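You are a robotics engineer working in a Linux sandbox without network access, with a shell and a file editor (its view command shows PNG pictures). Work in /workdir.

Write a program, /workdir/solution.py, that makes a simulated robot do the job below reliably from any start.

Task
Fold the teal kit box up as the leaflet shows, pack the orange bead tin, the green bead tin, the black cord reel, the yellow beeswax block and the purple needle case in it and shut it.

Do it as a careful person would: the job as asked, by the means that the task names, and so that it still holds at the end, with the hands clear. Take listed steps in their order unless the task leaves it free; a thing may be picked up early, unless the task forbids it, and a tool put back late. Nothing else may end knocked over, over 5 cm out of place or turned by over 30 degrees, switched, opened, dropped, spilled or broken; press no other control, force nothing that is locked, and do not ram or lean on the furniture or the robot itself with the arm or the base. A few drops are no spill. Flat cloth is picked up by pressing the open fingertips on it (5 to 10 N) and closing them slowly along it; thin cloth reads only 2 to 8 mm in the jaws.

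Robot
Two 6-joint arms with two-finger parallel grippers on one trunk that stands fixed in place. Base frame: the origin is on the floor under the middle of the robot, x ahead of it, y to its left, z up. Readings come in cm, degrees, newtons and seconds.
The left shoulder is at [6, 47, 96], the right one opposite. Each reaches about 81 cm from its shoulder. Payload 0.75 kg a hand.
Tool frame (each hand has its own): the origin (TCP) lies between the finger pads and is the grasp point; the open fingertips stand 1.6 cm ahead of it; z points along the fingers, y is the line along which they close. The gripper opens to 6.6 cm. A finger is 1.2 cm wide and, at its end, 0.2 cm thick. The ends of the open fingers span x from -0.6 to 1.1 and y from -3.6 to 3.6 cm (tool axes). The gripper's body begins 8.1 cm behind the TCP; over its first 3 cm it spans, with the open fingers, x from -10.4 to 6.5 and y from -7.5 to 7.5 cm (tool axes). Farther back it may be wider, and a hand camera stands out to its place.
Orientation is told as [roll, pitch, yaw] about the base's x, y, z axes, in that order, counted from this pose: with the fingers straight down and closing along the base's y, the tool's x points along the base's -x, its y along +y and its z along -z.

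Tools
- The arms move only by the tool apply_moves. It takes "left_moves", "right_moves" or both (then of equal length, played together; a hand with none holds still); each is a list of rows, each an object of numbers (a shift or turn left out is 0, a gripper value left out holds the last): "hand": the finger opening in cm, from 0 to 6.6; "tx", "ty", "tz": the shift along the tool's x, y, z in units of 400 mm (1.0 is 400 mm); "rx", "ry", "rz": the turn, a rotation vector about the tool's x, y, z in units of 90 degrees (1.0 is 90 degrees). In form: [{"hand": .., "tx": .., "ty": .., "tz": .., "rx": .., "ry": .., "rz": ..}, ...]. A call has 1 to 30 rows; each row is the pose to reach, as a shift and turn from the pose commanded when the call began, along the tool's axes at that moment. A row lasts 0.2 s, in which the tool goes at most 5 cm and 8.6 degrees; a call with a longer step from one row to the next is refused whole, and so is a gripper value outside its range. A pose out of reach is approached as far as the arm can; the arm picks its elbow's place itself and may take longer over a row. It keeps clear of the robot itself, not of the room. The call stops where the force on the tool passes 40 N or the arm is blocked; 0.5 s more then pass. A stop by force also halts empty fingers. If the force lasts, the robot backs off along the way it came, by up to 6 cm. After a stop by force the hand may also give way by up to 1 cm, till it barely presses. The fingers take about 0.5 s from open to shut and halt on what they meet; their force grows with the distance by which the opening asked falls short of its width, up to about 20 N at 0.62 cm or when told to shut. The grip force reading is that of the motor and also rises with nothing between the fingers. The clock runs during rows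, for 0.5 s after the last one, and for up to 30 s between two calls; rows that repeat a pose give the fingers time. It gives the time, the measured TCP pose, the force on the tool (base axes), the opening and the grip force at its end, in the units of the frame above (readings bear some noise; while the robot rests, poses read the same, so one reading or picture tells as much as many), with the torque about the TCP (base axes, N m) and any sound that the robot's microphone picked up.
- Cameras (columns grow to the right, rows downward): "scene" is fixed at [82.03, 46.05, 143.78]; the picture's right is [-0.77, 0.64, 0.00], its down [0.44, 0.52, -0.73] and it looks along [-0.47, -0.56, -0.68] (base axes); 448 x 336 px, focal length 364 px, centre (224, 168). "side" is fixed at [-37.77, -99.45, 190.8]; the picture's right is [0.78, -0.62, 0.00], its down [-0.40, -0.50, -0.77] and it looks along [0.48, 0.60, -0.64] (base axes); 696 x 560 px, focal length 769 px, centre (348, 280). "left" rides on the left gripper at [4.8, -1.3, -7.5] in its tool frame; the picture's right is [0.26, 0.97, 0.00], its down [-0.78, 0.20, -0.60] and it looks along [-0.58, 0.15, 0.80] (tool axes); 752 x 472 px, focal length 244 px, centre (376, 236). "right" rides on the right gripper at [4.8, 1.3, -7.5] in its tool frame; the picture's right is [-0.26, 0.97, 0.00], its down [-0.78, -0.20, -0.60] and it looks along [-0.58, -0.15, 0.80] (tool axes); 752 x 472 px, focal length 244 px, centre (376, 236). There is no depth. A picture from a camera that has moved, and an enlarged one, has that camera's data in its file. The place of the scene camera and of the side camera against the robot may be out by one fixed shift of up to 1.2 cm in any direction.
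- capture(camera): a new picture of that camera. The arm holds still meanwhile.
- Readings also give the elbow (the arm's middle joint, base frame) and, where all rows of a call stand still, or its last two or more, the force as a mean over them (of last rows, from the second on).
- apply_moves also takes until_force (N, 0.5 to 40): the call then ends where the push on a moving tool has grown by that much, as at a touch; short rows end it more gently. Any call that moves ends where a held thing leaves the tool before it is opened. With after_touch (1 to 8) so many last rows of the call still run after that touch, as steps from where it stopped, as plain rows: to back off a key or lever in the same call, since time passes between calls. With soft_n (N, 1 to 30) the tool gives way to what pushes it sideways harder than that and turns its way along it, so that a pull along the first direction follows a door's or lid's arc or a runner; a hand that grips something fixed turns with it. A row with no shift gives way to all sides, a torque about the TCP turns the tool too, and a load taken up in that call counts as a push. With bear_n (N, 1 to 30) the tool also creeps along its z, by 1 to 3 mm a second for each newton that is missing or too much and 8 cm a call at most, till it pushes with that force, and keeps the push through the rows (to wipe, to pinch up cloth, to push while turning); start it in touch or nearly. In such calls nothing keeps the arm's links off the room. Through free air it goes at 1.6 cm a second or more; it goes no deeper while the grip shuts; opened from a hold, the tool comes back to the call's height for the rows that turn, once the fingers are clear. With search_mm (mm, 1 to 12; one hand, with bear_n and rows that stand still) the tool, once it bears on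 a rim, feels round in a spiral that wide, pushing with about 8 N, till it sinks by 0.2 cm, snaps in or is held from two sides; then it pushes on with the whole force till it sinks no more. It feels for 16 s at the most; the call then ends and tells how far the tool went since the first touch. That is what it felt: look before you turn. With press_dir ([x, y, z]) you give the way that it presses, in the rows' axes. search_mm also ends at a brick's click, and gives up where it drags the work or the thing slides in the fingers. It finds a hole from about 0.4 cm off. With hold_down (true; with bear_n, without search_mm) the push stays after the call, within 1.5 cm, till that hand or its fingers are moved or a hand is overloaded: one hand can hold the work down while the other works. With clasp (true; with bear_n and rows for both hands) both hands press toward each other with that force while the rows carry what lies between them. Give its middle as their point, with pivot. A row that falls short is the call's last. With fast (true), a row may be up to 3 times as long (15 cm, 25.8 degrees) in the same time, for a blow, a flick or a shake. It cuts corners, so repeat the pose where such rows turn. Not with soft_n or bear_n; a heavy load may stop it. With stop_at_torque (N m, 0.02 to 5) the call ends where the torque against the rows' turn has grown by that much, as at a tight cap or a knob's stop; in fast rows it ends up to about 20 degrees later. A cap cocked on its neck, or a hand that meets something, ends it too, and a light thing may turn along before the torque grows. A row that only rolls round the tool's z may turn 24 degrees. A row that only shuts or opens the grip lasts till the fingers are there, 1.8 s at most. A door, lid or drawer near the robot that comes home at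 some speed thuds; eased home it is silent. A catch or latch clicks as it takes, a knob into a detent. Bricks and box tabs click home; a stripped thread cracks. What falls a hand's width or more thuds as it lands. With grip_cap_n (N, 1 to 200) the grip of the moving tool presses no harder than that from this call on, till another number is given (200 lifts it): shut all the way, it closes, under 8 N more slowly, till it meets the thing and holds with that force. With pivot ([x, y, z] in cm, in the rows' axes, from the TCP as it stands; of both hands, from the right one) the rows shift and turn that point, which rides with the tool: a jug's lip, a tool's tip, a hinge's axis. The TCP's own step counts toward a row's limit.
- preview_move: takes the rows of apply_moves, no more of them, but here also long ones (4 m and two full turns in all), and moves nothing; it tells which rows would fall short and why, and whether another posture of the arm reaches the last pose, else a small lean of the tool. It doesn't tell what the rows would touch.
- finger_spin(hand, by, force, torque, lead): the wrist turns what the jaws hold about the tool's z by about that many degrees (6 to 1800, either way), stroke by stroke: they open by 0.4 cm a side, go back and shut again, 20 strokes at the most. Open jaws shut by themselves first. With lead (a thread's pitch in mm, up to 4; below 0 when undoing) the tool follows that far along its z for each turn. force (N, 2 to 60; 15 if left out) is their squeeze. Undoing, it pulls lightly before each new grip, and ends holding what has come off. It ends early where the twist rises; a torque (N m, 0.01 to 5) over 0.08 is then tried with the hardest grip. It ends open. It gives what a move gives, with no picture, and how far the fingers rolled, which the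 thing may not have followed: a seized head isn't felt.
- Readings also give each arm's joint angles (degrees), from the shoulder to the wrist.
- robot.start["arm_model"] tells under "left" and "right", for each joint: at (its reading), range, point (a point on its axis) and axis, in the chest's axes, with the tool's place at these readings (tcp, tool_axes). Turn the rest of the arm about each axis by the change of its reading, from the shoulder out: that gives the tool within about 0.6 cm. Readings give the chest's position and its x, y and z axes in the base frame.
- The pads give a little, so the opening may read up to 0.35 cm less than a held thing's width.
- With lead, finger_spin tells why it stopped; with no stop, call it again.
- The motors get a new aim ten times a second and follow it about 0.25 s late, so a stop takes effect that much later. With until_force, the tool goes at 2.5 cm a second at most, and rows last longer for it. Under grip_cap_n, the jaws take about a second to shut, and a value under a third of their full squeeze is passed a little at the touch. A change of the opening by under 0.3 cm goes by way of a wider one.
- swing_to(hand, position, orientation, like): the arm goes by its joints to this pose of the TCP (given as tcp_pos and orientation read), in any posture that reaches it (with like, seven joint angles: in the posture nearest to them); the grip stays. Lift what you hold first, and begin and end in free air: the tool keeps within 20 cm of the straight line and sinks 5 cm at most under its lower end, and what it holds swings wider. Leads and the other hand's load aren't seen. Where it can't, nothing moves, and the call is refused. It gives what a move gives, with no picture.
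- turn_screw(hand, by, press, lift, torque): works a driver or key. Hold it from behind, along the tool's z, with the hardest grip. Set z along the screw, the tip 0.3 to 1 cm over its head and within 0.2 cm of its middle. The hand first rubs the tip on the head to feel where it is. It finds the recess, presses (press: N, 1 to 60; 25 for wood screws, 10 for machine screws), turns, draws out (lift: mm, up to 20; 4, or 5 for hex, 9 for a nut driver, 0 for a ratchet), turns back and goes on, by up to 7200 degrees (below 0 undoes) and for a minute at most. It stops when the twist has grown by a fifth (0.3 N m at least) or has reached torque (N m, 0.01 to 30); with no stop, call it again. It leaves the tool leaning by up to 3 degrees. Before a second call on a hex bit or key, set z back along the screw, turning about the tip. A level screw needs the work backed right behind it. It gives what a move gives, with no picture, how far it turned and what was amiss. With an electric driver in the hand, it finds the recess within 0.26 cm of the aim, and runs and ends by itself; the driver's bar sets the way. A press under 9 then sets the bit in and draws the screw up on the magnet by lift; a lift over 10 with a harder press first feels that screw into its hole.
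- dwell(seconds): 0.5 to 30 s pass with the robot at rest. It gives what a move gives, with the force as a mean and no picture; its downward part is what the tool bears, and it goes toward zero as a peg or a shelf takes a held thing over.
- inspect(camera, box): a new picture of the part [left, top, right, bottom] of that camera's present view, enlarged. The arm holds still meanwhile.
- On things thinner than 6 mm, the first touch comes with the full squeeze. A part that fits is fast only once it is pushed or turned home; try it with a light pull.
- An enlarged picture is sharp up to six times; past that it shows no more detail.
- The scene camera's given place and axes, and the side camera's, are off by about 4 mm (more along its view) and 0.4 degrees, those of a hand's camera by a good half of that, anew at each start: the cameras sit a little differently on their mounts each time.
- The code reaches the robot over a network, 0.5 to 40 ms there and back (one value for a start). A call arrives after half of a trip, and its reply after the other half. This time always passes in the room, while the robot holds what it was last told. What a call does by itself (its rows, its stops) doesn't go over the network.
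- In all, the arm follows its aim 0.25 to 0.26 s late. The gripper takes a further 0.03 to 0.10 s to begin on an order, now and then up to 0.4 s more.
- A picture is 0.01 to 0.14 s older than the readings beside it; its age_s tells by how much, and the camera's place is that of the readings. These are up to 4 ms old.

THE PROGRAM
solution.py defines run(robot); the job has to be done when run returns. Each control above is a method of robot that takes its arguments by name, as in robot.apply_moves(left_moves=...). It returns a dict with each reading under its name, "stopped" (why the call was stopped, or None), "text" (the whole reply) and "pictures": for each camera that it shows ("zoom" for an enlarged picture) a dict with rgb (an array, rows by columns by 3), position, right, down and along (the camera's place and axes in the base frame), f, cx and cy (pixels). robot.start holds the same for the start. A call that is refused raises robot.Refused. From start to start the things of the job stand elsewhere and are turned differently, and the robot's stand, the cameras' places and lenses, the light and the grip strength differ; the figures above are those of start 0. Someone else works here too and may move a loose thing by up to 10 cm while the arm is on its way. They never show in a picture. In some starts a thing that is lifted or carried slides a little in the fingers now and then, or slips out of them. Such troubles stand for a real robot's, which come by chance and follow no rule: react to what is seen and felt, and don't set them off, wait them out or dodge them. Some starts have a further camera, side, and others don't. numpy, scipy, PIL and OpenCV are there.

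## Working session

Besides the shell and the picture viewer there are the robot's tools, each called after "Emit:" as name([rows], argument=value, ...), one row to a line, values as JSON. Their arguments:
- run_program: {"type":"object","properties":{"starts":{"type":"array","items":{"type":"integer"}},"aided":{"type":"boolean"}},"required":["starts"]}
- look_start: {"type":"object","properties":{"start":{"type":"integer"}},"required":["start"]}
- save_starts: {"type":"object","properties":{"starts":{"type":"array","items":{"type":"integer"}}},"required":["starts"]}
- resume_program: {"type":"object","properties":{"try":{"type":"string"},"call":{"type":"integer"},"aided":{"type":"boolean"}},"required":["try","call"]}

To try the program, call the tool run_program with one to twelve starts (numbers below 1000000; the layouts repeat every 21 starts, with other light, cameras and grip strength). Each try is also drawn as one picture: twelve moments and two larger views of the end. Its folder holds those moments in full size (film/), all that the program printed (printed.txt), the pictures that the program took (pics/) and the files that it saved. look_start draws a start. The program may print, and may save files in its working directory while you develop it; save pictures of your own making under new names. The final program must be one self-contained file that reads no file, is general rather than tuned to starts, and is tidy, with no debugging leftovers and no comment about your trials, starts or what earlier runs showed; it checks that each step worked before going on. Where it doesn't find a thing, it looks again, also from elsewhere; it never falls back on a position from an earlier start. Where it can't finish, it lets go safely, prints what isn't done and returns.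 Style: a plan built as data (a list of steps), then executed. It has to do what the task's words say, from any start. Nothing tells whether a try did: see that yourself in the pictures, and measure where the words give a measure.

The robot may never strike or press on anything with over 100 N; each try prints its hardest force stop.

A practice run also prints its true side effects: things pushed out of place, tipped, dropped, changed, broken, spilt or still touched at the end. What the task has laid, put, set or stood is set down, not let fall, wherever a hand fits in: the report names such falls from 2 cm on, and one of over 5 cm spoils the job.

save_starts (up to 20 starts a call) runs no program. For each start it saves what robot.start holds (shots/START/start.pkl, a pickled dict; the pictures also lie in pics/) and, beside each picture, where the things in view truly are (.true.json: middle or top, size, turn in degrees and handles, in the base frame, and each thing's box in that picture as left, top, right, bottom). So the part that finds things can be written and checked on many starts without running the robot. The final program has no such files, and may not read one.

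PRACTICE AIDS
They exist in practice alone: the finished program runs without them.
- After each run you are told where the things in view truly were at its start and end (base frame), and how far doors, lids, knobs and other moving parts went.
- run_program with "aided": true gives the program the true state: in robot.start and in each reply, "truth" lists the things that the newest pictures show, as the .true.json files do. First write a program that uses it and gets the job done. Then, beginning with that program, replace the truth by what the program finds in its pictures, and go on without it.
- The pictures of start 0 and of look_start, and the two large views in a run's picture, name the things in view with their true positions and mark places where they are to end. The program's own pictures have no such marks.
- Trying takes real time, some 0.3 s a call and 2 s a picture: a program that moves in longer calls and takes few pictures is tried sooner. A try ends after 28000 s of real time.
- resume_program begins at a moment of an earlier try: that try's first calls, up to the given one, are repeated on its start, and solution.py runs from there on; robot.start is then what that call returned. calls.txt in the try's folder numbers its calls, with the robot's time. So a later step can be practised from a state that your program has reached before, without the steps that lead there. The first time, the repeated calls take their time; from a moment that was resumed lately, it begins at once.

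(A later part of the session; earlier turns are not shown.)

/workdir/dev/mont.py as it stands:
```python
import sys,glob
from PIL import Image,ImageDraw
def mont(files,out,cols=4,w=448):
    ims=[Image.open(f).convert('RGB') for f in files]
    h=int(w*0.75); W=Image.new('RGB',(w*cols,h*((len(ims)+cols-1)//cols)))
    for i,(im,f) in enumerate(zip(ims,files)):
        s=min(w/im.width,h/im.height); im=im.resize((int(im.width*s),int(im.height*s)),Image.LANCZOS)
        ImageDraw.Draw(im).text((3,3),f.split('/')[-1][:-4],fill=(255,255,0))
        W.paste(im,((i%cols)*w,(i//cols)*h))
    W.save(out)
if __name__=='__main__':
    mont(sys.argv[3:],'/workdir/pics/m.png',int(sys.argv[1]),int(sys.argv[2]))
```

```bash
cd /workdir && cat src/b_box.py
```

```text
# ---------------------------------------------------------------- the box model

def rectangle(half, near, far):
    return [(-half, near), (half, near), (half, far), (-half, far)]


def blank_panels():
    """name: (parent, a point of the crease, the direction away from it, outlines) in the flat blank."""
    tabs = [[(s * 3.05, -15.5), (s * 3.25, -15.8), (s * 6.45, -15.8), (s * 6.6, -15.5)] for s in (1, -1)]
    panels = {
        'base': (None, (0, 0), (0, 1), [rectangle(8.65, -6.4, 6.4)]),
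        'front wall': ('base', (0, -6.4), (0, -1), [rectangle(8.8, -10.7, -6.4)]),
        'wall top': ('front wall', (0, -10.7), (0, -1), [rectangle(8.43, -11.35, -10.7)]),
        'inner wall': ('wall top', (0, -11.35), (0, -1),
                       [[(-8.15, -15.5), (8.15, -15.5), (8.42, -11.35), (-8.42, -11.35)]] + tabs),
        'back wall': ('base', (0, 6.4), (0, 1), [rectangle(8.75, 6.4, 10.75)]),
        'lid': ('back wall', (0, 10.75), (0, 1), [rectangle(8.2, 10.75, 22.55)]),
        'flap': ('lid', (0, 22.55), (0, 1), [[(-7.8, 22.55), (7.8, 22.55), (6.6, 26.15), (-6.6, 26.15)]]),
    }
    for name, s in (('left', -1), ('right', 1)):
        for part, parent, point, away, outline in (
                ('side', 'base', (8.65, 0), (1, 0), [(8.65, -6.1), (13, -6.1), (13, 6.15), (8.65, 6.15)]),
                ('front ear', name + ' side', (10.8, -6.1), (0, -1),
                 [(8.95, -6.1), (8.95, -11.65), (11.85, -11.65), (12.85, -9.7), (12.85, -6.1)]),
                ('back ear', name + ' side', (10.8, 6.15), (0, 1),
                 [(8.95, 6.15), (8.95, 11.2), (11.8, 11.2), (12.85, 9.25), (12.85, 6.15)]),
                ('wing', 'lid', (8.2, 18), (1, 0),
                 [(8.2, 11.45), (9.4, 11.9), (10.3, 12.95), (11.75, 15.35), (11.75, 20.65), (8.2, 21.95)])):
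            mirror = np.array([s, 1])
            panels[f'{name} {part}'] = (parent, mirror * point, mirror * away, [mirror * outline])
    return panels


PANELS = blank_panels()
NAMES = list(PANELS)
SLOT = {name: i + 2 for i, name in enumerate(NAMES) if i}  # a state is x, y, yaw and the creases' angles
STATE = len(NAMES) + 2


def blank_shapes():
    """Points along the card's edges, points on its faces, and the planes that bound each piece."""
    edges, faces, planes, owners = [], [], [], []
    for i, (_, _, _, outlines) in enumerate(PANELS.values()):
        for outline in outlines:
            corners = np.array(outline, float)
            bounds = [(0, 0, 1, CARD), (0, 0, -1, 0)]
            for a, b in zip(corners, np.roll(corners, -1, 0)):
                length = norm(b - a)
                along = (b - a) / length
                out = np.array([along[1], -along[0]])
                out *= np.sign(out @ (a - corners.mean(0)))
                bounds.append((*out, 0, out @ a))
                if length > 1:
                    edges += [(i, *(a + along * t), z, *along, 0) for z in (0, CARD)
                              for t in np.linspace(0.3, length - 0.3, int(length / 0.55))]
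            grid = np.mgrid[-12.6:13:1.4, -15.1:26:1.4].reshape(2, -1).T
            inside = np.all([grid @ bound[:2] < bound[3] for bound in bounds[2:]], 0)
            faces += [(i, *point, CARD / 2) for point in grid[inside]]
            planes.append(bounds + bounds[-1:] * (8 - len(bounds)))
            owners.append(i)
    return np.array(edges), np.array(faces), np.array(planes), np.array(owners)


def carried_by():
    """Entry [i, j] tells whether panel i turns with crease j."""
    table = np.eye(len(NAMES), dtype=bool)
    for i, name in enumerate(NAMES[1:], 1):
        table[i] |= table[NAMES.index(PANELS[name][0])]
    return table


EDGES, FACES, PLANES, PLANE_PANEL = blank_shapes()
EDGE_PANEL = EDGES[:, 0].astype(int)
CARRIED = carried_by()


class Box:
    """The box in one state: where each panel, crease and edge lies."""

    def __init__(self, state):
        self.state = np.array(state, float)
        self.origin, self.axes = on_table(self.state), turn(UP * self.state[2])
        rots, shifts, pivots, hinges = [self.axes], [self.origin], [self.origin], [UP]
        for name in NAMES[1:]:
            parent, point, away, _ = PANELS[name]
            rot, shift = rots[NAMES.index(parent)], shifts[NAMES.index(parent)]
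            point = np.array([*point, CARD / 2])
            pivots.append(shift + rot @ point)
            hinges.append(rot @ [away[1], -away[0], 0])
            rots.append(turn(hinges[-1] * self[name]) @ rot)
            shifts.append(pivots[-1] - rots[-1] @ point)
        self.rots, self.shifts, self.pivots, self.hinges = map(np.array, (rots, shifts, pivots, hinges))

    def __getitem__(self, name):
        return self.state[SLOT[name]]

    def folded(self, angles):
        state = self.state.copy()
        for name, angle in angles.items():
            state[SLOT[name]] = angle
        return Box(state)

    @property
    def place(self):
        return self.state[:3]

    def moved(self, place):
        return Box([*place, *self.state[3:]])

    def at(self, x, y, z=0.0):
        return self.origin + self.axes @ [x, y, z]

    def points(self, table):
        panel = table[:, 0].astype(int)
        return np.einsum('nij,nj->ni', self.rots[panel], table[:, 1:4]) + self.shifts[panel]

    def shows_face(self, eye, rays):
        """Which rays meet a teal face first, rather than a brown edge or nothing."""
        normals = np.einsum('pij,pkj->kpi', self.rots[PLANE_PANEL], PLANES[..., :3])
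        depth = PLANES[..., 3].T + np.sum(normals * (self.shifts[PLANE_PANEL] - eye), 2)
        slope = normals.astype(np.float32) @ rays.T.astype(np.float32) + np.float32(1e-9)
        reach = depth.astype(np.float32)[..., None] / slope
        entries = np.where(slope < 0, reach, np.float32(0))
        entry, leave = entries.max(0), np.where(slope > 0, reach, np.float32(1e6)).min(0)
        hit = np.where((entry < leave) & (entry > 0), entry, np.inf)
        return np.where(entries[:2].max(0) == entry, hit, np.inf).min(0) < np.minimum(hit.min(0) + 1e-4, 1e5)


# ---------------------------------------------------------------- seeing the box

FINGER_OUTLINES = (np.array([(-9, 128), (90, 148), (303, 151), (304, 190), (186, 414), (120, 480), (-9, 480)]),
                   np.array([(456, 192), (615, 273), (760, 297), (760, 480), (495, 480), (481, 440), (439, 215)]))
HAND_LENS = 244.0, np.array([376.0, 236.0])
CAMERA_WOBBLE = np.array([0.03] * 3 + [0.0015] * 3)
ARM_DOUBT = np.array([0.04, 0.03, 0.03, 0.07, 0.07, 0.07, 0.2, 0.2, 0.25, 0.005, 0.005, 0.005])


def finger_outlines(side):
    """The open fingers' outlines in a hand camera, as slopes of the rays."""
    return [(outline - HAND_LENS[1]) / HAND_LENS[0] * [1 if side == 'left' else -1, 1] for outline in FINGER_OUTLINES]


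class View:
    """A picture, and the camera's pose as far as the arm's errors are known."""

    def __init__(self, picture, arm=None):
        self.arm, self.f, self.centre = arm, picture['f'], np.array([picture['cx'], picture['cy']]) - 0.5
        self.rgb = cv2.GaussianBlur(picture['rgb'].astype(np.float32), (0, 0), 0.8)
        self.teal = self.rgb[..., 1:].mean(2) - self.rgb[..., 0]
        self.clear = np.ones(self.teal.shape, np.float32)
        self.eye, self.axes, self.wobble = np.array(picture['position']), camera_axes(picture), np.zeros(6)
        if arm:
            cv2.fillPoly(self.clear, [np.int32(o * self.f + self.centre) for o in finger_outlines(arm.side)], 0)
            rot = self.axes @ arm.mount[1].T
            self.joints = inverse(arm.side, self.eye - rot @ arm.mount[0], rot)[0]
            self.pose_camera()
        is_teal = self.teal > 0.22 * self.rgb[..., 1] + 2
        self.card = np.where(is_teal, 1, np.where(self.rgb.max(2) < 60, 0, -1)).astype(np.float32) * self.clear

    def pose_camera(self):
        arm = self.arm
        tcp, self.tool, self.pivots, self.hinges = forward(arm.side, self.joints + arm.errors[:6])
        self.eye = tcp + self.tool @ (arm.mount[0] + arm.errors[6:9] + self.wobble[:3])
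        self.axes = self.tool @ turn(np.degrees(arm.errors[9:] + self.wobble[3:])) @ arm.mount[1]

    def project(self, points):
        local = (points - self.eye) @ self.axes
        depth = np.maximum(local[..., 2], 0.1)
        return self.centre + self.f * local[..., :2] / depth[..., None], depth

    def rays(self, pixels):
        return np.concatenate([(pixels - self.centre) / self.f, np.ones_like(pixels[..., :1])], -1) @ self.axes.T

    @staticmethod
    def sample(image, pixels):
        return cv2.remap(image, np.clip(pixels, -9, 9999).astype(np.float32), None, cv2.INTER_LINEAR)

    def colours(self, points):
        """The colours at a grid of points; not a number where they can't be seen."""
        pixels, depth = self.project(points)
        seen = (self.sample(self.clear, pixels) > 0.99) & (depth > 5)
        return np.where(seen[..., None], self.sample(self.rgb, pixels) + 8, np.nan)

    def match(self, box, radius, chosen=slice(None)):
        """Looks for the card's visible edges within a distance of where the model has them."""
        index = np.arange(len(EDGES))[chosen]
        points = box.points(EDGES[index])
        pixels, depth = self.project(points)
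        along = self.project(points + 0.1 * np.einsum('nij,nj->ni', box.rots[EDGE_PANEL[index]], EDGES[index, 4:]))[0] - pixels
        length = norm(along, axis=1) + 1e-9
        across = along[:, ::-1] * [1, -1] / length[:, None]
        keep = (depth > 4) & (length * depth > 0.035 * self.f) & (self.sample(self.clear, pixels[None])[0] > 0.99)
        index, pixels, depth, across = index[keep], pixels[keep], depth[keep], across[keep]
        faces = box.shows_face(self.eye, self.rays(np.concatenate([pixels - 0.7 * across, pixels + 0.7 * across])))
        sign = faces[:len(index)].astype(int) - faces[len(index):]
        index, pixels, depth, across = (a[sign != 0] for a in (index, pixels, depth, across * sign[:, None]))
        if not len(index):
            return Matches(self, index, pixels, across, np.zeros(0, bool))
        span = max(2.0, radius * self.f / np.median(depth))
        steps = np.arange(-np.ceil(span) - 2, np.ceil(span) + 2.1, 0.5)
        line = pixels[:, None] + across[:, None] * steps[:, None]
        teal, clear = self.sample(self.teal, line), self.sample(self.clear, line) > 0.99
        drop = teal[:, :-4] - teal[:, 4:]
        inner = np.pad(teal, ((0, 0), (2, 2)), 'edge')
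        inner, outer = inner[:, :-8], inner[:, 8:]
        real = (inner > 8) & (inner - outer > 0.6 * (inner + 12)) & clear[:, :-4] & clear[:, 4:]
        peak = real[:, 1:-1] & (drop[:, 1:-1] >= drop[:, :-2]) & (drop[:, 1:-1] > drop[:, 2:])
        best = np.where(peak, abs(steps[3:-3]), np.inf).argmin(1)
        rows = np.arange(len(index))
        before, top, after = (drop[rows, best + k] for k in range(3))
        offset = steps[3:-3][best] + 0.25 * (before - after) / np.minimum(before - 2 * top + after, -1e-6)
        return Matches(self, index, pixels + across * offset[:, None], across, peak[rows, best])


class Matches(NamedTuple):
    """Edge points that a view should show, where they were seen, and which were found at all."""
    view: View
    index: np.ndarray
    pixels: np.ndarray
    across: np.ndarray
    found: np.ndarray

    def misfit(self, box):
        """Distances of the found edges from the model's, and their slopes by state and by arm error."""
        view, index, across = self.view, self.index[self.found], self.across[self.found]
        points = box.points(EDGES[index])
        pixels, depth = view.project(points)
        error = np.sum((pixels - self.pixels[self.found]) * across, 1) * depth / view.f
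        normal = np.column_stack([across, -np.sum(across * (pixels - view.centre), 1) / view.f]) @ view.axes.T

        def by_turn(pivots, hinges):
            return np.cross(points, normal) @ hinges.T - normal @ np.cross(hinges, pivots).T

        by_state = np.radians(by_turn(box.pivots, box.hinges)) * CARRIED[EDGE_PANEL[index]]
        by_arm = [by_turn(view.pivots, view.hinges), normal @ view.tool, by_turn(view.eye[None], view.tool.T)]
        return error, np.column_stack([normal[:, :2], by_state]), -np.column_stack(by_arm)


def adjust(box, matches, prior, doubt, scale, wobble=CAMERA_WOBBLE, arms=(), rounds=3):
    """Robust least squares over the box's state, each view's wobble and, if given, the arms' errors."""
    first_view = STATE + 12 * len(arms)
    sigma = np.concatenate([doubt, *[ARM_DOUBT] * len(arms), *[wobble] * len(matches)])
    for _ in range(rounds):
        now = np.concatenate([box.state - prior, *[arm.errors for arm in arms], *[m.view.wobble for m in matches]])
        information, pull = np.diag(sigma ** -2.0), now / sigma ** 2
        for k, match in enumerate(matches):
            error, by_state, by_arm = match.misfit(box)
            slopes = np.zeros((len(error), len(sigma)))
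            slopes[:, :STATE], slopes[:, first_view + 6 * k:first_view + 6 * k + 6] = by_state, by_arm[:, 6:]
            if match.view.arm in arms:
                first = STATE + 12 * arms.index(match.view.arm)
                slopes[:, first:first + 12] = by_arm
            weighted = slopes.T / (1 + (error / scale) ** 2) / max(0.12, scale) ** 2
            information += weighted @ slopes
            pull += weighted @ error
        change = -np.linalg.solve(information, pull)
        box = Box(box.state + change[:STATE])
        for k, arm in enumerate(arms):
            arm.errors = arm.errors + change[STATE + 12 * k:STATE + 12 * k + 12]
        for k, match in enumerate(matches):
            match.view.wobble = match.view.wobble + change[first_view + 6 * k:first_view + 6 * k + 6]
            match.view.pose_camera()
    return box, np.sqrt(np.diag(np.linalg.inv(information)))[:STATE]


def refine(box, views, prior, doubt, radii=(1.6, 0.8, 0.4, 0.2), **options):
    """Draws the model onto the edges in the pictures, from coarse to fine."""
    for radius in radii:
        box, spread = adjust(box, [view.match(box, radius) for view in views], prior, doubt, radius / 3, **options)
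    return box, spread


def agreement(box, views, radius=0.13, chosen=slice(None)):
    """For each panel, how many edge points are found, and how many should be."""
    matches = [view.match(box, radius, chosen) for view in views]
    panels = np.concatenate([EDGE_PANEL[m.index] for m in matches])
    found = np.concatenate([m.found for m in matches])
    return np.bincount(panels, found, len(NAMES)), np.bincount(panels, None, len(NAMES))


def merit(box, views, radius=0.13, chosen=slice(None)):
    found, due = agreement(box, views, radius, chosen)
    return found.sum() - 0.4 * due.sum()


def search(box, views, span, yaw_span=180, count=3):
    """Places near the box's where its shape best covers the teal in the pictures."""
    shape = box.moved((0, 0, 0)).points(FACES)

    def scan(points, middle, reach, step, yaws):
        shifts = np.mgrid[-reach:reach + 0.1:step, -reach:reach + 0.1:step, 0:1].reshape(3, -1).T + [*middle, 0]
        results = []
        for yaw in yaws:
            spots = points @ turn(UP * yaw).T + shifts[:, None]
            cover = sum(view.sample(view.card, view.project(spots)[0]).sum(1) for view in views)
            results.append((cover.max(), *shifts[cover.argmax(), :2], wrap(yaw)))
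        return sorted(results, reverse=True)

    rough = []
    for _, *place in scan(shape[::3], box.state[:2], span, 2.0, box.state[2] + np.arange(-yaw_span, yaw_span + 1, 10.0)):
        if len(rough) < count and all(abs(wrap(place[2] - other[2])) > 25 for other in rough):
            rough.append(place)
    return [box.moved(scan(shape, place[:2], 2.1, 0.7, place[2] + np.arange(-9, 10, 3.0))[0][1:]) for place in rough]


def guess_creases(box, views, names, doubt):
    """Tries other angles for some creases and keeps the state that fits best."""
    chosen = CARRIED[EDGE_PANEL][:, [NAMES.index(name) for name in names]].any(1) & (np.arange(len(EDGES)) % 2 == 0)
    ticks = np.arange(0, 111, (5, 11, 18)[min(len(names), 3) - 1])
    trials = [box.folded(dict(zip(names, angles)))
              for angles in np.stack(np.meshgrid(*[ticks] * len(names)), -1).reshape(-1, len(names))]
    trials.sort(key=lambda trial: -merit(trial, views, 0.15 + 0.15 * len(names), chosen))
    fits = [refine(trial, views, trial.state, doubt, (0.6, 0.3, 0.2))[0] for trial in trials[:len(names) + 1]]
    best = max(fits, key=lambda fit: merit(fit, views))
    gain = agreement(best, views)[0].sum() - agreement(box, views)[0].sum()
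    return best if gain > 2 and merit(best, views) > merit(box, views) else box


def fit_box(box, views, doubt):
    """The state that fits the pictures, its spread, and the share of due edges that were found."""
    prior = box.state
    fits = [refine(box, views, prior, doubt, radii)[0] for radii in ((1.6, 0.8, 0.4, 0.2), (0.5, 0.3, 0.2))]
    box = max(fits, key=lambda fit: merit(fit, views))
    groups = [['left side'], ['right side'], ['front wall', 'wall top', 'inner wall'], ['back wall', 'lid']]
    groups += [[name] for name in NAMES if name.endswith(('ear', 'wing', 'flap'))]
    for group in groups:
        found, due = agreement(box, views)
        names = [name for name in group if doubt[SLOT[name]] > 5]
        panels = [NAMES.index(name) for name in group]
        if names and any(found[i] < 0.6 * due[i] + 1 for i in panels if NAMES[i] != 'wall top'):
            box = guess_creases(box, views, names, doubt)
    box, spread = refine(box, views, box.state, doubt, (0.2,))
    found, due = agreement(box, views)
    return box, spread, found.sum() / max(due.sum(), 60)
```

```bash
cd /workdir && sed -n 272,296p src/e_job.py; cat dev/harness.py; cat iw.sh; cat sec.sh
```

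```text
        for thing in filter(self.inside, self.things):
            self.things[thing][:2] = box.at(*(on_table(self.things[thing]) - self.box.origin) @ self.box.axes)[:2]
        self.box = box

    # ------------------------------------------------------------ moving the box

    def loose_things(self):
        return [thing for thing in self.things if not self.inside(thing)]

    def inside(self, thing):
        x, y, _ = (on_table(self.things[thing]) - self.box.origin) @ self.box.axes
        return abs(x) < 7.3 and -4.4 < y < 4.8 and self.box['front wall'] > UPRIGHT

    def gaps(self, points, places):
        """How far each loose thing is from the low ones of these points, at each place of the box."""
        points, axes = points[points[:, 2] < TABLE + 3], turn(places[:, 2:] * UP)
        return {thing: distance_to(np.einsum('ni,nij->nj', on_table(self.things[thing]) - places * [1, 1, 0], axes), points)
                - thing.radius for thing in self.loose_things()}

    def crowding(self, points, places):
        """What it costs that these points come near the loose things, at each place of the box."""
        return sum((np.clip(4 - gap, 0, 3) / 3 + (gap < 1.5) * (1 + 40 * (thing in self.stuck))
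                    for thing, gap in self.gaps(points, places).items()), np.zeros(len(places)))

    def fitness(self, task, box, places):


# ---- development harness
import time as _time, pickle as _pickle, base64 as _b64, traceback as _tb, zlib as _zlib
SHORT=dict(zip(NAMES[1:],'FW WT IW BW LID FL LS LF LB LW RS RF RB RW'.split()))
def _f(v):
    if isinstance(v,np.ndarray): return str(np.round(v,2).tolist()).replace(' ','')
    return '%.2f'%v if isinstance(v,(float,np.floating)) else str(v)
class Spy:
    def __init__(s,r): s.r,s.start,s.Refused,s.n,s.T,s.t,s.pics=r,r.start,r.Refused,CALL0[0],{},r.start.get('time',0),0; s.eat(r.start)
    def eat(s,rep):
        s.t=rep.get('time',s.t)
        for t in rep.get('truth',[]): s.T[t['name'].replace('teal kit box ','').replace('lid wing','wing').replace('lid flap','flap')]=t
    def __getattr__(s,name):
        def f(**k):
            s.n+=1; rep=getattr(s.r,name)(**k); s.eat(rep)
            if rep.get('stopped'): LOG.append('  STOP '+rep['stopped'][:130])
            if rep.get('heard'): LOG.append('  heard '+str(rep['heard']))
            return rep
        return f
LOG=[]; CALL0=[0]
def _true(spy,names=None):
    T=spy.T
    if 'teal kit box' not in T: return ''
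    b=T['teal kit box']; return ' '.join('%s%.0f'%(v,T[k]['now']) for k,v in SHORT.items() if k in T and (k in names if names else abs(T[k]['now'])>1))+' @%.1f,%.1f,%.0f t%.0f'%(*b['centre'][:2],b['yaw'],b['tilt'])
def _note(s,*v):
    a=s.active; names=list(getattr(s,'cur',Task).outcome)
    if names and names[0] in('wall top','front wall'): names=['front wall','wall top','inner wall']
    if names and names[0] in('back wall',): names=['back wall','lid','flap']
    LOG.append('  %d %s w%.2f g%.0f F%.0f/%.0f | %s'%(s.robot.n,' '.join(map(_f,v)),a.width,a.squeeze,a.reply[a.side+'_contact_force'][2],a.reply[('left','right')[a.side=='left']+'_contact_force'][2],_true(s.robot,names or ['x'])))
    open('log.txt','w').write('\n'.join(LOG))
Job.note=_note
def _state(job,plan):
    return dict(err=[a.errors for a in job.arms],box=job.box.state,things={t.name:p for t,p in job.things.items()},parked=job.parked,rightmost=job.room.rightmost,
        clutter=_zlib.compress(np.packbits(job.room.to_clutter==0).tobytes()),edge=job.room.far_edge[0].astype(np.float16),table=job.room.table.astype(np.float16),step=len(plan),mount=[a.mount for a in job.arms],sent=[tuple(a.sent) for a in job.arms])
def _restore(job,plan,c):
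    for a,e,m,sent in zip(job.arms,c['err'],c['mount'],c['sent']): a.errors=e; a.mount=m; a.take_stock(); a.sent=Way(*sent)
    job.box=Box(c['box']); job.things={t:c['things'][t.name] for t in THINGS}; job.parked=c['parked']; job.room.rightmost=c['rightmost']
    m=np.unpackbits(np.frombuffer(_zlib.decompress(c['clutter']),np.uint8))[:MAP_SHAPE[0]*MAP_SHAPE[1]].reshape(MAP_SHAPE)>0
    job.room.to_clutter=ndimage.distance_transform_edt(~m)*MAP_CELL; job.room.far_edge=np.tile(c['edge'].astype(float),(MAP_SHAPE[0],1)); job.room.table=c['table'].astype(float)
    del plan[:len(plan)-c['step']]
_attempt=Job.attempt
def _att(job,tasks):
    job.cur=tasks[0]; LOG.append('# %s call %d t=%.0f'%(tasks[0].name,job.robot.n,job.robot.t))
    open('ck_%d.pkl'%job.robot.n,'wb').write(_pickle.dumps(_state(job,job.plan)))
    try: _attempt(job,tasks)
    finally:
        LOG.append('= est '+' '.join('%s%.0f'%(v,job.box[k]) for k,v in SHORT.items() if abs(job.box[k])>1)+' @%.1f,%.1f,%.0f'%tuple(job.box.place)); LOG.append('= tru '+_true(job.robot))
        SUM.append(SHORT.get(tasks[0].name,tasks[0].name.split()[0])+('%.0f'%job.box[tasks[0].name] if tasks[0].name in SHORT else '+' if tasks[0].done(job) else '-')); job.note('end')
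    if _time.time()-T0>LIMIT: raise Trouble('dev time limit')
Job.attempt=_att
SUM=[]; T0=_time.time()
def print(*a): LOG.append('! '+' '.join(map(str,a))[:300]); SUM.append('!')
def run(robot):
    import builtins
    CK=None
    if robot.start.get('time',0)>5:
        CALL0[0],CK=CKS[min(CKS,key=lambda T:abs(T-robot.start['time']))]
        c=_pickle.loads(_b64.b64decode(CK)); robot.start['pictures']={s:dict(position=ZERO,right=X,down=Y,along=UP) for s in SHOULDER}
    job,plan=Job(Spy(robot)),make_plan(); job.plan=plan
    try:
        if CK: _restore(job,plan,c)
        else:
            job.survey(); T=job.robot.T
            LOG.append('survey '+_f(job.box.place)+' '+_true(job.robot)+' '+' '.join(_f(p[:2]-T[t.name]['centre'][:2]) for t,p in job.things.items() if t.name in T))
            cv2.imwrite('map.png',(np.exp(TopView(job.views,MAP_POINTS,job.room.bare(job.box)).light)*120*(1+0*MAP_POINTS[...,0])+100*(job.room.to_clutter==0))[::-1,::-1].clip(0,255).astype(np.uint8))
        while plan and len(make_plan())-len(plan)<STOP:
            job.carry_out(plan[0][1],[t for _,ts in plan[1:] for t in ts]); plan.pop(0)
        open('ck_%d.pkl'%job.robot.n,'wb').write(_pickle.dumps(_state(job,plan))); LOG.append('# fin call %d t=%.0f'%(job.robot.n,job.robot.t))
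    except Trouble as e: LOG.append('TROUBLE %s'%e); SUM.append('TROUBLE %s'%str(e)[:80]); job.let_go()
    except Exception: LOG.append(_tb.format_exc()); SUM.append('CRASH '+_tb.format_exc()[-200:])
    open('log.txt','w').write('\n'.join(LOG))
    builtins.print(*SUM,'| calls',job.robot.n,'t %.0f real %.0f cpu %.0f'%(job.robot.t,_time.time()-T0,_time.process_time()))
#!/bin/bash
# iw.sh RUN START attempts
./sec.sh $1 $2 'inner wall' 900 | awk -v m=${3:-1} -v k=${4:-1} '/^# /{n++} n>=k&&n<=m' | grep -v "carry\|aside\|measured\|route\|held thing\|dragged" | sed 's/^ *[0-9]* //; s/@.*//; s/\[\[\([-0-9.,]*\)\],\[\([-0-9.,]*\)\]\]/(\1 \2)/; s/ | / /; s/  */ /g; s/\([0-9]\.[0-9]\)[0-9]/\1/g'
#!/bin/bash
# sec.sh RUN START 'task regex' [count] [skip]
awk -v pat="^# ($3)" '/^# /{p=($0~pat)} p' runs/$1_start$2/log.txt | grep -v " end \| look " | sed 's/the force on the tool passed its limit at/F/; s/(the readings.*//; s/; the commanded.*//' | grep -v "^! .*stopped" | tail -n +${5:-1} | head -${4:-60} | cut -c1-160
```

```bash
cd /workdir && ls runs/089_start4/pics | tail -30 | tr '\n' ' '; python3 dev/mont.py 3 600 runs/089_start4/pics/422_zoom.png runs/089_start4/pics/424_zoom.png runs/089_start4/pics/426_left.png; tail -60 runs/089_start4/log.txt | cut -c1-260
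```

```text
422_zoom.json 422_zoom.png 424_zoom.json 424_zoom.png 426_left.json 426_left.png 428_left.json 428_left.png 429_scene.json 429_scene.png 431_zoom.json 431_zoom.png 433_zoom.json 433_zoom.png 435_left.json 435_left.png 437_left.json 437_left.png 438_scene.json 438_scene.png 440_zoom.json 440_zoom.png 442_zoom.json 442_zoom.png 444_left.json 444_left.png 446_left.json 446_left.png 447_scene.json 447_scene.png   263 measured left [39.56,3.21,-0.35] [39.46,2.91,5.71] [59.0,8.44,315.0] w6.59 g0 F1/-0 | FW0 WT66 IW2 @45.6,29.2,-41 t0
  266 carry 2.74 w2.74 g10 F2/0 | FW0 WT66 IW2 @45.6,29.2,-41 t0
  267 carry 2.74 w2.74 g10 F-4/-1 | FW0 WT66 IW2 @45.6,29.2,-41 t0
  268 carry 2.74 w2.74 g10 F2/-0 | FW0 WT66 IW2 @45.6,29.2,-41 t0
  278 look 0 0.61 [] w6.59 g0 F1/0 | FW0 WT66 IW2 @45.6,29.2,-41 t0
  280 look 1 0.73 [] w6.59 g0 F-2/0 | FW0 WT66 IW2 @45.6,29.2,-41 t0
  282 look 2 0.83 [] w6.59 g0 F-0/-1 | FW0 WT66 IW2 @45.6,29.2,-41 t0
  282 route [34.0,4.0,-180.0] 2.58 34.06 1 w6.59 g0 F-0/-1 | FW0 WT66 IW2 @45.6,29.2,-41 t0
  292 look 0 0.94 [] w6.57 g0 F-3/-1 | FW0 WT65 IW1 @32.8,3.9,180 t0
  300 hold [-0.2,-0.3,-0.17] 34.10 w3.50 g0 F34/2 | FW0 WT65 IW1 @32.8,3.9,180 t0
  303 grip [[5.32,2.87],[5.48,2.81]] w0.17 g33 F5/34 | FW-0 WT66 IW2 @32.9,3.9,180 t0
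  304 lifted [[2.57,5.66],[2.74,5.71]] w0.17 g33 F-4/33 | FW38 WT64 IW2 @32.9,4.0,180 t0
  STOP stopped in row 9 (right hand): the force on the tool passed its limit at 44 N (the readings are from after the stop); the commande
! front wall: stopped in row 9 (right hand): the force on the tool passed its limit at 44 N (the readings are from after the stop); the commanded pose is now the measured one
  314 look 0 0.88 [0.78] w6.57 g0 F2/3 | FW28 WT65 IW1 @33.0,2.8,-180 t0
= est FW27 WT56 IW12 BW-4 LID5 FL-2 LS77 LF73 LB-11 RS79 RF77 RB-7 RW-2 @33.3,3.0,-180
= tru FW28 WT65 LS77 LF73 LB-10 RS79 RF78 RB-6 @33.0,2.8,-180 t0
  314 end w6.57 g0 F2/3 | FW28 WT65 IW1 @33.0,2.8,-180 t0
# inner wall call 314 t=544
  318 hold [-0.1,-0.29,-0.16] 34.80 w3.50 g0 F35/2 | FW27 WT65 IW1 @33.0,2.9,-180 t0
  321 upright [[-3.46,8.39],[0.67,3.26]] LS77 LF93 RS76 RF92  w6.59 g1 F-6/35 | FW81 WT60 IW1 @33.0,2.9,-180 t0
  STOP stopped in row 2 (right hand): the force on the tool passed its limit at 40 N (the readings are from after the stop); the commande
! inner wall: stopped in row 2 (right hand): the force on the tool passed its limit at 40 N (the readings are from after the stop); the commanded pose is now the measured one
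  331 look 0 0.97 [0.77,6.51,7.58] w6.59 g0 F-5/2 | FW44 WT59 IW1 @33.5,-1.3,-179 t0
= est FW40 WT58 IW9 BW-7 LID7 LS78 LF73 LB-13 RS80 RF79 RB-9 @33.9,-1.3,-178
= tru FW44 WT59 LS77 LF74 LB-10 RS78 RF78 RB-6 @33.5,-1.3,-179 t0
  331 end w6.59 g0 F-5/2 | FW44 WT59 IW1 @33.5,-1.3,-179 t0
# inner wall call 331 t=569
  331 route [34.0,4.0,-180.0] 2.58 105.60 1 w6.59 g0 F-5/2 | FW44 WT59 IW1 @33.5,-1.3,-179 t0
  340 look 0 0.66 [] w6.55 g0 F-4/2 | FW42 WT59 IW1 @33.1,3.9,180 t0
  342 look 1 0.66 [] w6.55 g0 F-1/0 | FW42 WT59 IW1 @33.1,3.9,180 t0
  344 look 2 0.83 [] w6.55 g0 F2/1 | FW42 WT59 IW1 @33.1,3.9,180 t0
  350 hold [-0.15,-0.2,-0.18] 32.70 w3.48 g0 F33/2 | FW42 WT59 IW1 @33.1,4.0,180 t0
  353 upright [[-3.56,8.49],[0.53,3.33]] LS75 LF93 RS78 RF90  w6.59 g2 F-5/34 | FW81 WT59 IW1 @33.1,4.0,180 t0
  355 roll 160.95 LS81 LF101 RS82 RF98  3 [[-3.34,5.75],[0.31,3.27]] w4.41 g0 F-4/33 | FW86 WT70 IW2 @33.2,4.0,180 t0
  357 roll 186.91 LS89 LF89 RS89 RF89  3 [[-2.84,4.46],[1.03,2.3]] w4.43 g0 F6/34 | FW76 WT96 IW6 @33.2,4.0,180 t0
  359 roll 202.63 LS90 LF91 RS90 RF91  3 [[-2.84,3.75],[0.88,2.17]] w4.05 g1 F12/33 | FW77 WT83 IW32 @33.2,4.0,180 t0
  361 roll 217.33 LS90 LF89 RS90 RF89  3 [[-2.61,3.11],[0.48,2.08]] w3.25 g8 F12/33 | FW86 WT70 IW69 @33.2,4.0,180 t0
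  363 roll 240.85 LS89 LF90 RS89 RF90  3 [[-2.0,1.97],[0.53,1.29]] w2.62 g2 F4/32 | FW88 WT93 IW58 @33.2,4.0,180 t0
  366 narrow [[-2.32,0.22],[0.29,0.03]] LS90 LF90 RS90 RF90  w2.62 g1 F1/32 | FW88 WT97 IW61 @33.2,4.0,180 t0
  367 squeeze [[-0.65,0.14],[0.17,0.17]] w0.82 g33 F4/31 | FW90 WT71 IW109 @33.2,4.1,179 t0
  368 ease [[-0.73,0.16],[0.16,0.13]] w0.89 g9 F-10/30 | FW90 WT77 IW103 @33.2,4.1,179 t0
  heard click, click
  369 rock [[-0.61,0.1],[0.28,0.16]] w0.89 g10 F7/30 | FW90 WT81 IW100 @33.2,4.1,179 t0
  375 look 0 0.65 [0.57,1.0,1.0] w6.59 g0 F-4/4 | FW89 WT81 IW98 @33.2,4.0,179 t0
  377 look 1 0.65 [0.3,0.99,1.0] w6.59 g0 F-1/2 | FW89 WT81 IW98 @33.2,4.0,179 t0
  379 look 2 0.61 [0.26,0.72,0.71] w6.59 g0 F-2/2 | FW89 WT81 IW98 @33.2,4.0,179 t0
  381 look 3 0.55 [0.26,0.98,1.0] w6.59 g0 F3/2 | FW89 WT81 IW98 @33.2,4.0,179 t0
  384 look 0 0.58 [0.59,1.0,1.0] w6.59 g0 F2/1 | FW89 WT81 IW98 @33.2,4.0,179 t0
  386 look 1 0.61 [0.3,0.99,1.0] w6.59 g0 F0/1 | FW89 WT81 IW98 @33.2,4.0,179 t0
  388 look 2 0.55 [0.29,0.99,1.0] w6.59 g0 F-1/1 | FW89 WT81 IW98 @33.2,4.0,179 t0
  390 look 3 0.57 [0.35,0.75,0.73] w6.59 g0 F4/0 | FW89 WT81 IW98 @33.2,4.0,179 t0
  393 look 0 0.69 [0.4,1.0,1.0] w6.59 g0 F1/0 | FW89 WT81 IW98 @33.2,4.0,179 t0
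  395 look 1 0.61 [0.31,0.99,1.0] w6.59 g0 F-0/1 | FW89 WT81 IW98 @33.2,4.0,179 t0
  397 look 2 0.53 [0.28,0.97,1.0] w6.59 g0 F-4/1 | FW89 WT81 IW98 @33.2,4.0,179 t0
  399 look 3 0.53 [0.3,0.98,1.0] w6.59 g0 F2/1 | FW89 WT81 IW98 @33.2,4.0,179 t0
= est FW49 WT51 LID-1 LS78 LF74 LB-11 RS82 RF79 RB-7 @33.6,4.2,-180
= tru FW89 WT81 IW98 LS89 LF90 LB-10 RS89 RF90 RB-6 @33.2,4.0,179 t0
  400 end w6.59 g0 F2/1 | FW89 WT81 IW98 @33.2,4.0,179 t0
TROUBLE the box can't be made out
```

View /workdir/pics/m.png

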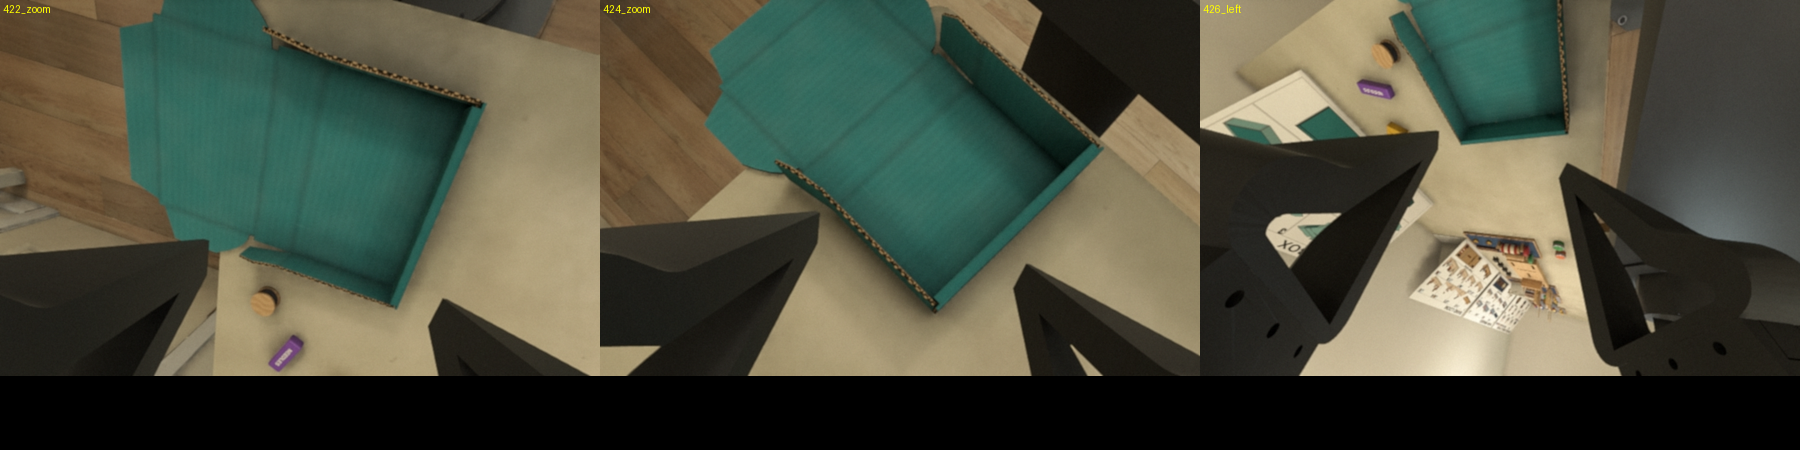

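```bash
cd /workdir && ls dev runs/089_start4 && cat dev/smoke.py | head -60; cat /tmp/ck.sh
```

```text
dev:
ckmap.py
d_tasks_lever.bak
d_tasks_pinch.bak
e1.py
e10.py
e11.py
e12.py
e13.py
e14.py
e15.py
e16.py
e17.py
e18.py
e19.py
e2.py
e20.py
e21.py
e22.py
e23.py
e24.py
e25.py
e26.py
e27.py
e28.py
e29.py
e3.py
e30.py
e31.py
e32.py
e33.py
e34.py
e35.py
e36.py
e37.py
e38.py
e39.py
e4.py
e40.py
e41.py
e42.py
e43.py
e44.py
e45.py
e46.py
e47.py
e48.py
e49.py
e5.py
e50.py
e51.py
e52.py
e6.py
e7.py
e8.py
e9.py
ed.py
extra.py
feas.py
feas2.py
feasmap.py
fit1.py
fit2.py
fit3.py
fit4.py
fit5.py
fit6.py
grid.py
harness.py
kin.py
lib0.py
lidlog.py
maps.py
mont.py
mot0.py
mot1.py
p2.py
prim.py
rect.py
show.py
smoke.py
smoke2.py
src_087
t1.py
t2.py
t3.py
t4.py
t5.py
tv.py
x1.py

runs/089_start4:
calls.txt
ck_116.pkl
ck_126.pkl
ck_138.pkl
ck_153.pkl
ck_162.pkl
ck_171.pkl
ck_201.pkl
ck_218.pkl
ck_230.pkl
ck_314.pkl
ck_331.pkl
ck_41.pkl
ck_63.pkl
ck_73.pkl
ck_85.pkl
film
film.png
log.txt
map.png
pics
printed.txt
r321.png
r353.png
r355.png
r357.png
r359.png
r361.png
r363.png
r366.png
solution.py
"""smoke.py ck.pkl... : kinematic mock, every task succeeds"""
import sys,glob,pickle,zlib,time,traceback
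exec(''.join(open(f).read() for f in sorted(glob.glob('/workdir/src/*.py'))))
START=pickle.load(open('/workdir/shots/0/start.pkl','rb'))
def _b(x,y,z): return np.mgrid[x[0]:x[1]:7j,y[0]:y[1]:11j,z[0]:z[1]:7j].reshape(3,-1).T
HP=np.concatenate([_b((-2.7,1.9),(-7.6,7.6),(-9.9,-7.1)),_b((1.9,6.6),(-3.3,3.3),(-10,-6.8)),_b((-11.9,-2.7),(-2.7,2.7),(-13.6,-9.2)),_b((-4.3,2.5),(-3.5,3.5),(-23,-9.9)),_b((-1,1),(-4,4),(-7,1.6))])
class Mock:
    class Refused(Exception): pass
    def __init__(s):
        s.start=START; s.rep={k:v for k,v in START.items() if k!='pictures'}; s.rep['stopped']=None; s.n=0; s.t=0; s.held=0.2
        s.pose={h:(np.array(START[h+'_tcp_pos']),Rotation.from_euler('xyz',START[h+'_orientation'],degrees=True).as_matrix()@FINGERS_DOWN) for h in SHOULDER}
    def out(s):
        s.n+=1
        for h,(p,R) in s.pose.items(): s.rep[h+'_tcp_pos']=p.tolist(); s.rep[h+'_orientation']=Rotation.from_matrix(R@FINGERS_DOWN).as_euler('xyz',degrees=True).tolist()
        return dict(s.rep)
    def swing_to(s,hand,position,orientation,like):
        s.pose[hand]=np.array(position),Rotation.from_euler('xyz',orientation,degrees=True).as_matrix()@FINGERS_DOWN; s.t+=2; return s.out()
    def dwell(s,seconds): s.t+=seconds; return s.out()
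    def apply_moves(s,**k):
        for h in SHOULDER:
            rows=k.get(h+'_moves')
            if rows:
                assert len(rows)<=30; p,R=s.pose[h]; s.t+=.5+.2*len(rows)
                for r in rows:
                    assert np.isfinite(list(r.values())).all()
                    s.pose[h]=p+R@[r['tx'],r['ty'],r['tz']]*40,R@turn(np.array([r['rx'],r['ry'],r['rz']])*90)
                    if 'hand' in r: s.rep[h+'_gripper_width']=r['hand'] or (6 if k.get('bear_n') else s.held); s.rep[h+'_gripper_force']=10; s.rep['heard']='click'
                    room=J.room.leeway(h,*s.pose[h])[0]
                    if isinstance(J.cur,SteadiedTask):
                        a,b=[p_+HP@R_.T for p_,R_ in s.pose.values()]; d=KDTree(a).query(b)[0].min(); GAP[J.cur.name]=round(min(GAP.get(J.cur.name,99),float(d)),1)
                    if room<WORST.get(J.cur.name,(9,))[0]: WORST[J.cur.name]=(round(float(room),1),h)
        return s.out()
def look(s,expected=None,arm=None):
    s.box=s.box.folded({**(expected or {})}); s.robot.t+=4
    lo=Lookouts(s.left,s.room,s.box,[s.box.origin],(30,37),(0,17,32)); s.visit(lo,-lo.effort-lo.sights[:,2]); s.left.move(s.left.way.opened(WIDE))
Job.look=look; Job.shoot=lambda s,a,p=None:None; Job.spot=lambda s,t,v:True
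measure_thing=lambda thing,view,near,bare:(setattr(J.robot,'held',thing.width),J.things[thing].copy())[1]
def note(s,*v):
    if v[0] in('route','aside'): OUT.append(' '.join(str(np.round(x,1)) if not isinstance(x,str) else x for x in v))
Job.note=note; FrontTask.PRESS=BackTask.PRESS=0.01
_att=Job.attempt
def att(s,tasks):
    s.cur=tasks[0]; s.robot.held=.9 if isinstance(s.cur,RollOver) else .2; _att(s,tasks); OUT.append(tasks[0].name)
Job.attempt=att
for f in sys.argv[1:]:
    c=pickle.load(open(f,'rb')); WORST={}; GAP={}; OUT=[]; J=job=Job(Mock()); plan=make_plan(); t0=time.time()
    job.box=Box(c['box']); job.things={t:c['things'][t.name] for t in THINGS}; job.room.rightmost=c['rightmost']
    m=np.unpackbits(np.frombuffer(zlib.decompress(c['clutter']),np.uint8))[:MAP_SHAPE[0]*MAP_SHAPE[1]].reshape(MAP_SHAPE)>0
    job.room.to_clutter=ndimage.distance_transform_edt(~m)*MAP_CELL; job.room.far_edge=np.tile(c['edge'].astype(float),(MAP_SHAPE[0],1)); job.room.table=c['table'].astype(float)
    del plan[:max(0,len(plan)-c['step'])]
    try:
        while plan: job.carry_out(plan[0][1],[t for _,ts in plan[1:] for t in ts]); plan.pop(0)
    except Exception: OUT.append(traceback.format_exc()[-600:])
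    print(f,np.round(c['box'][:3]),'|'.join(OUT),{k:v for k,v in WORST.items() if v[0]<0},GAP,'calls',job.robot.n,'t %.0f cpu %.0f'%(job.robot.t,time.time()-t0),'\n')
for s in 0 1 2 3 4 9; do ls runs/083_start$s/ck_*.pkl | sort -t_ -k3 -n | head -1; done
```

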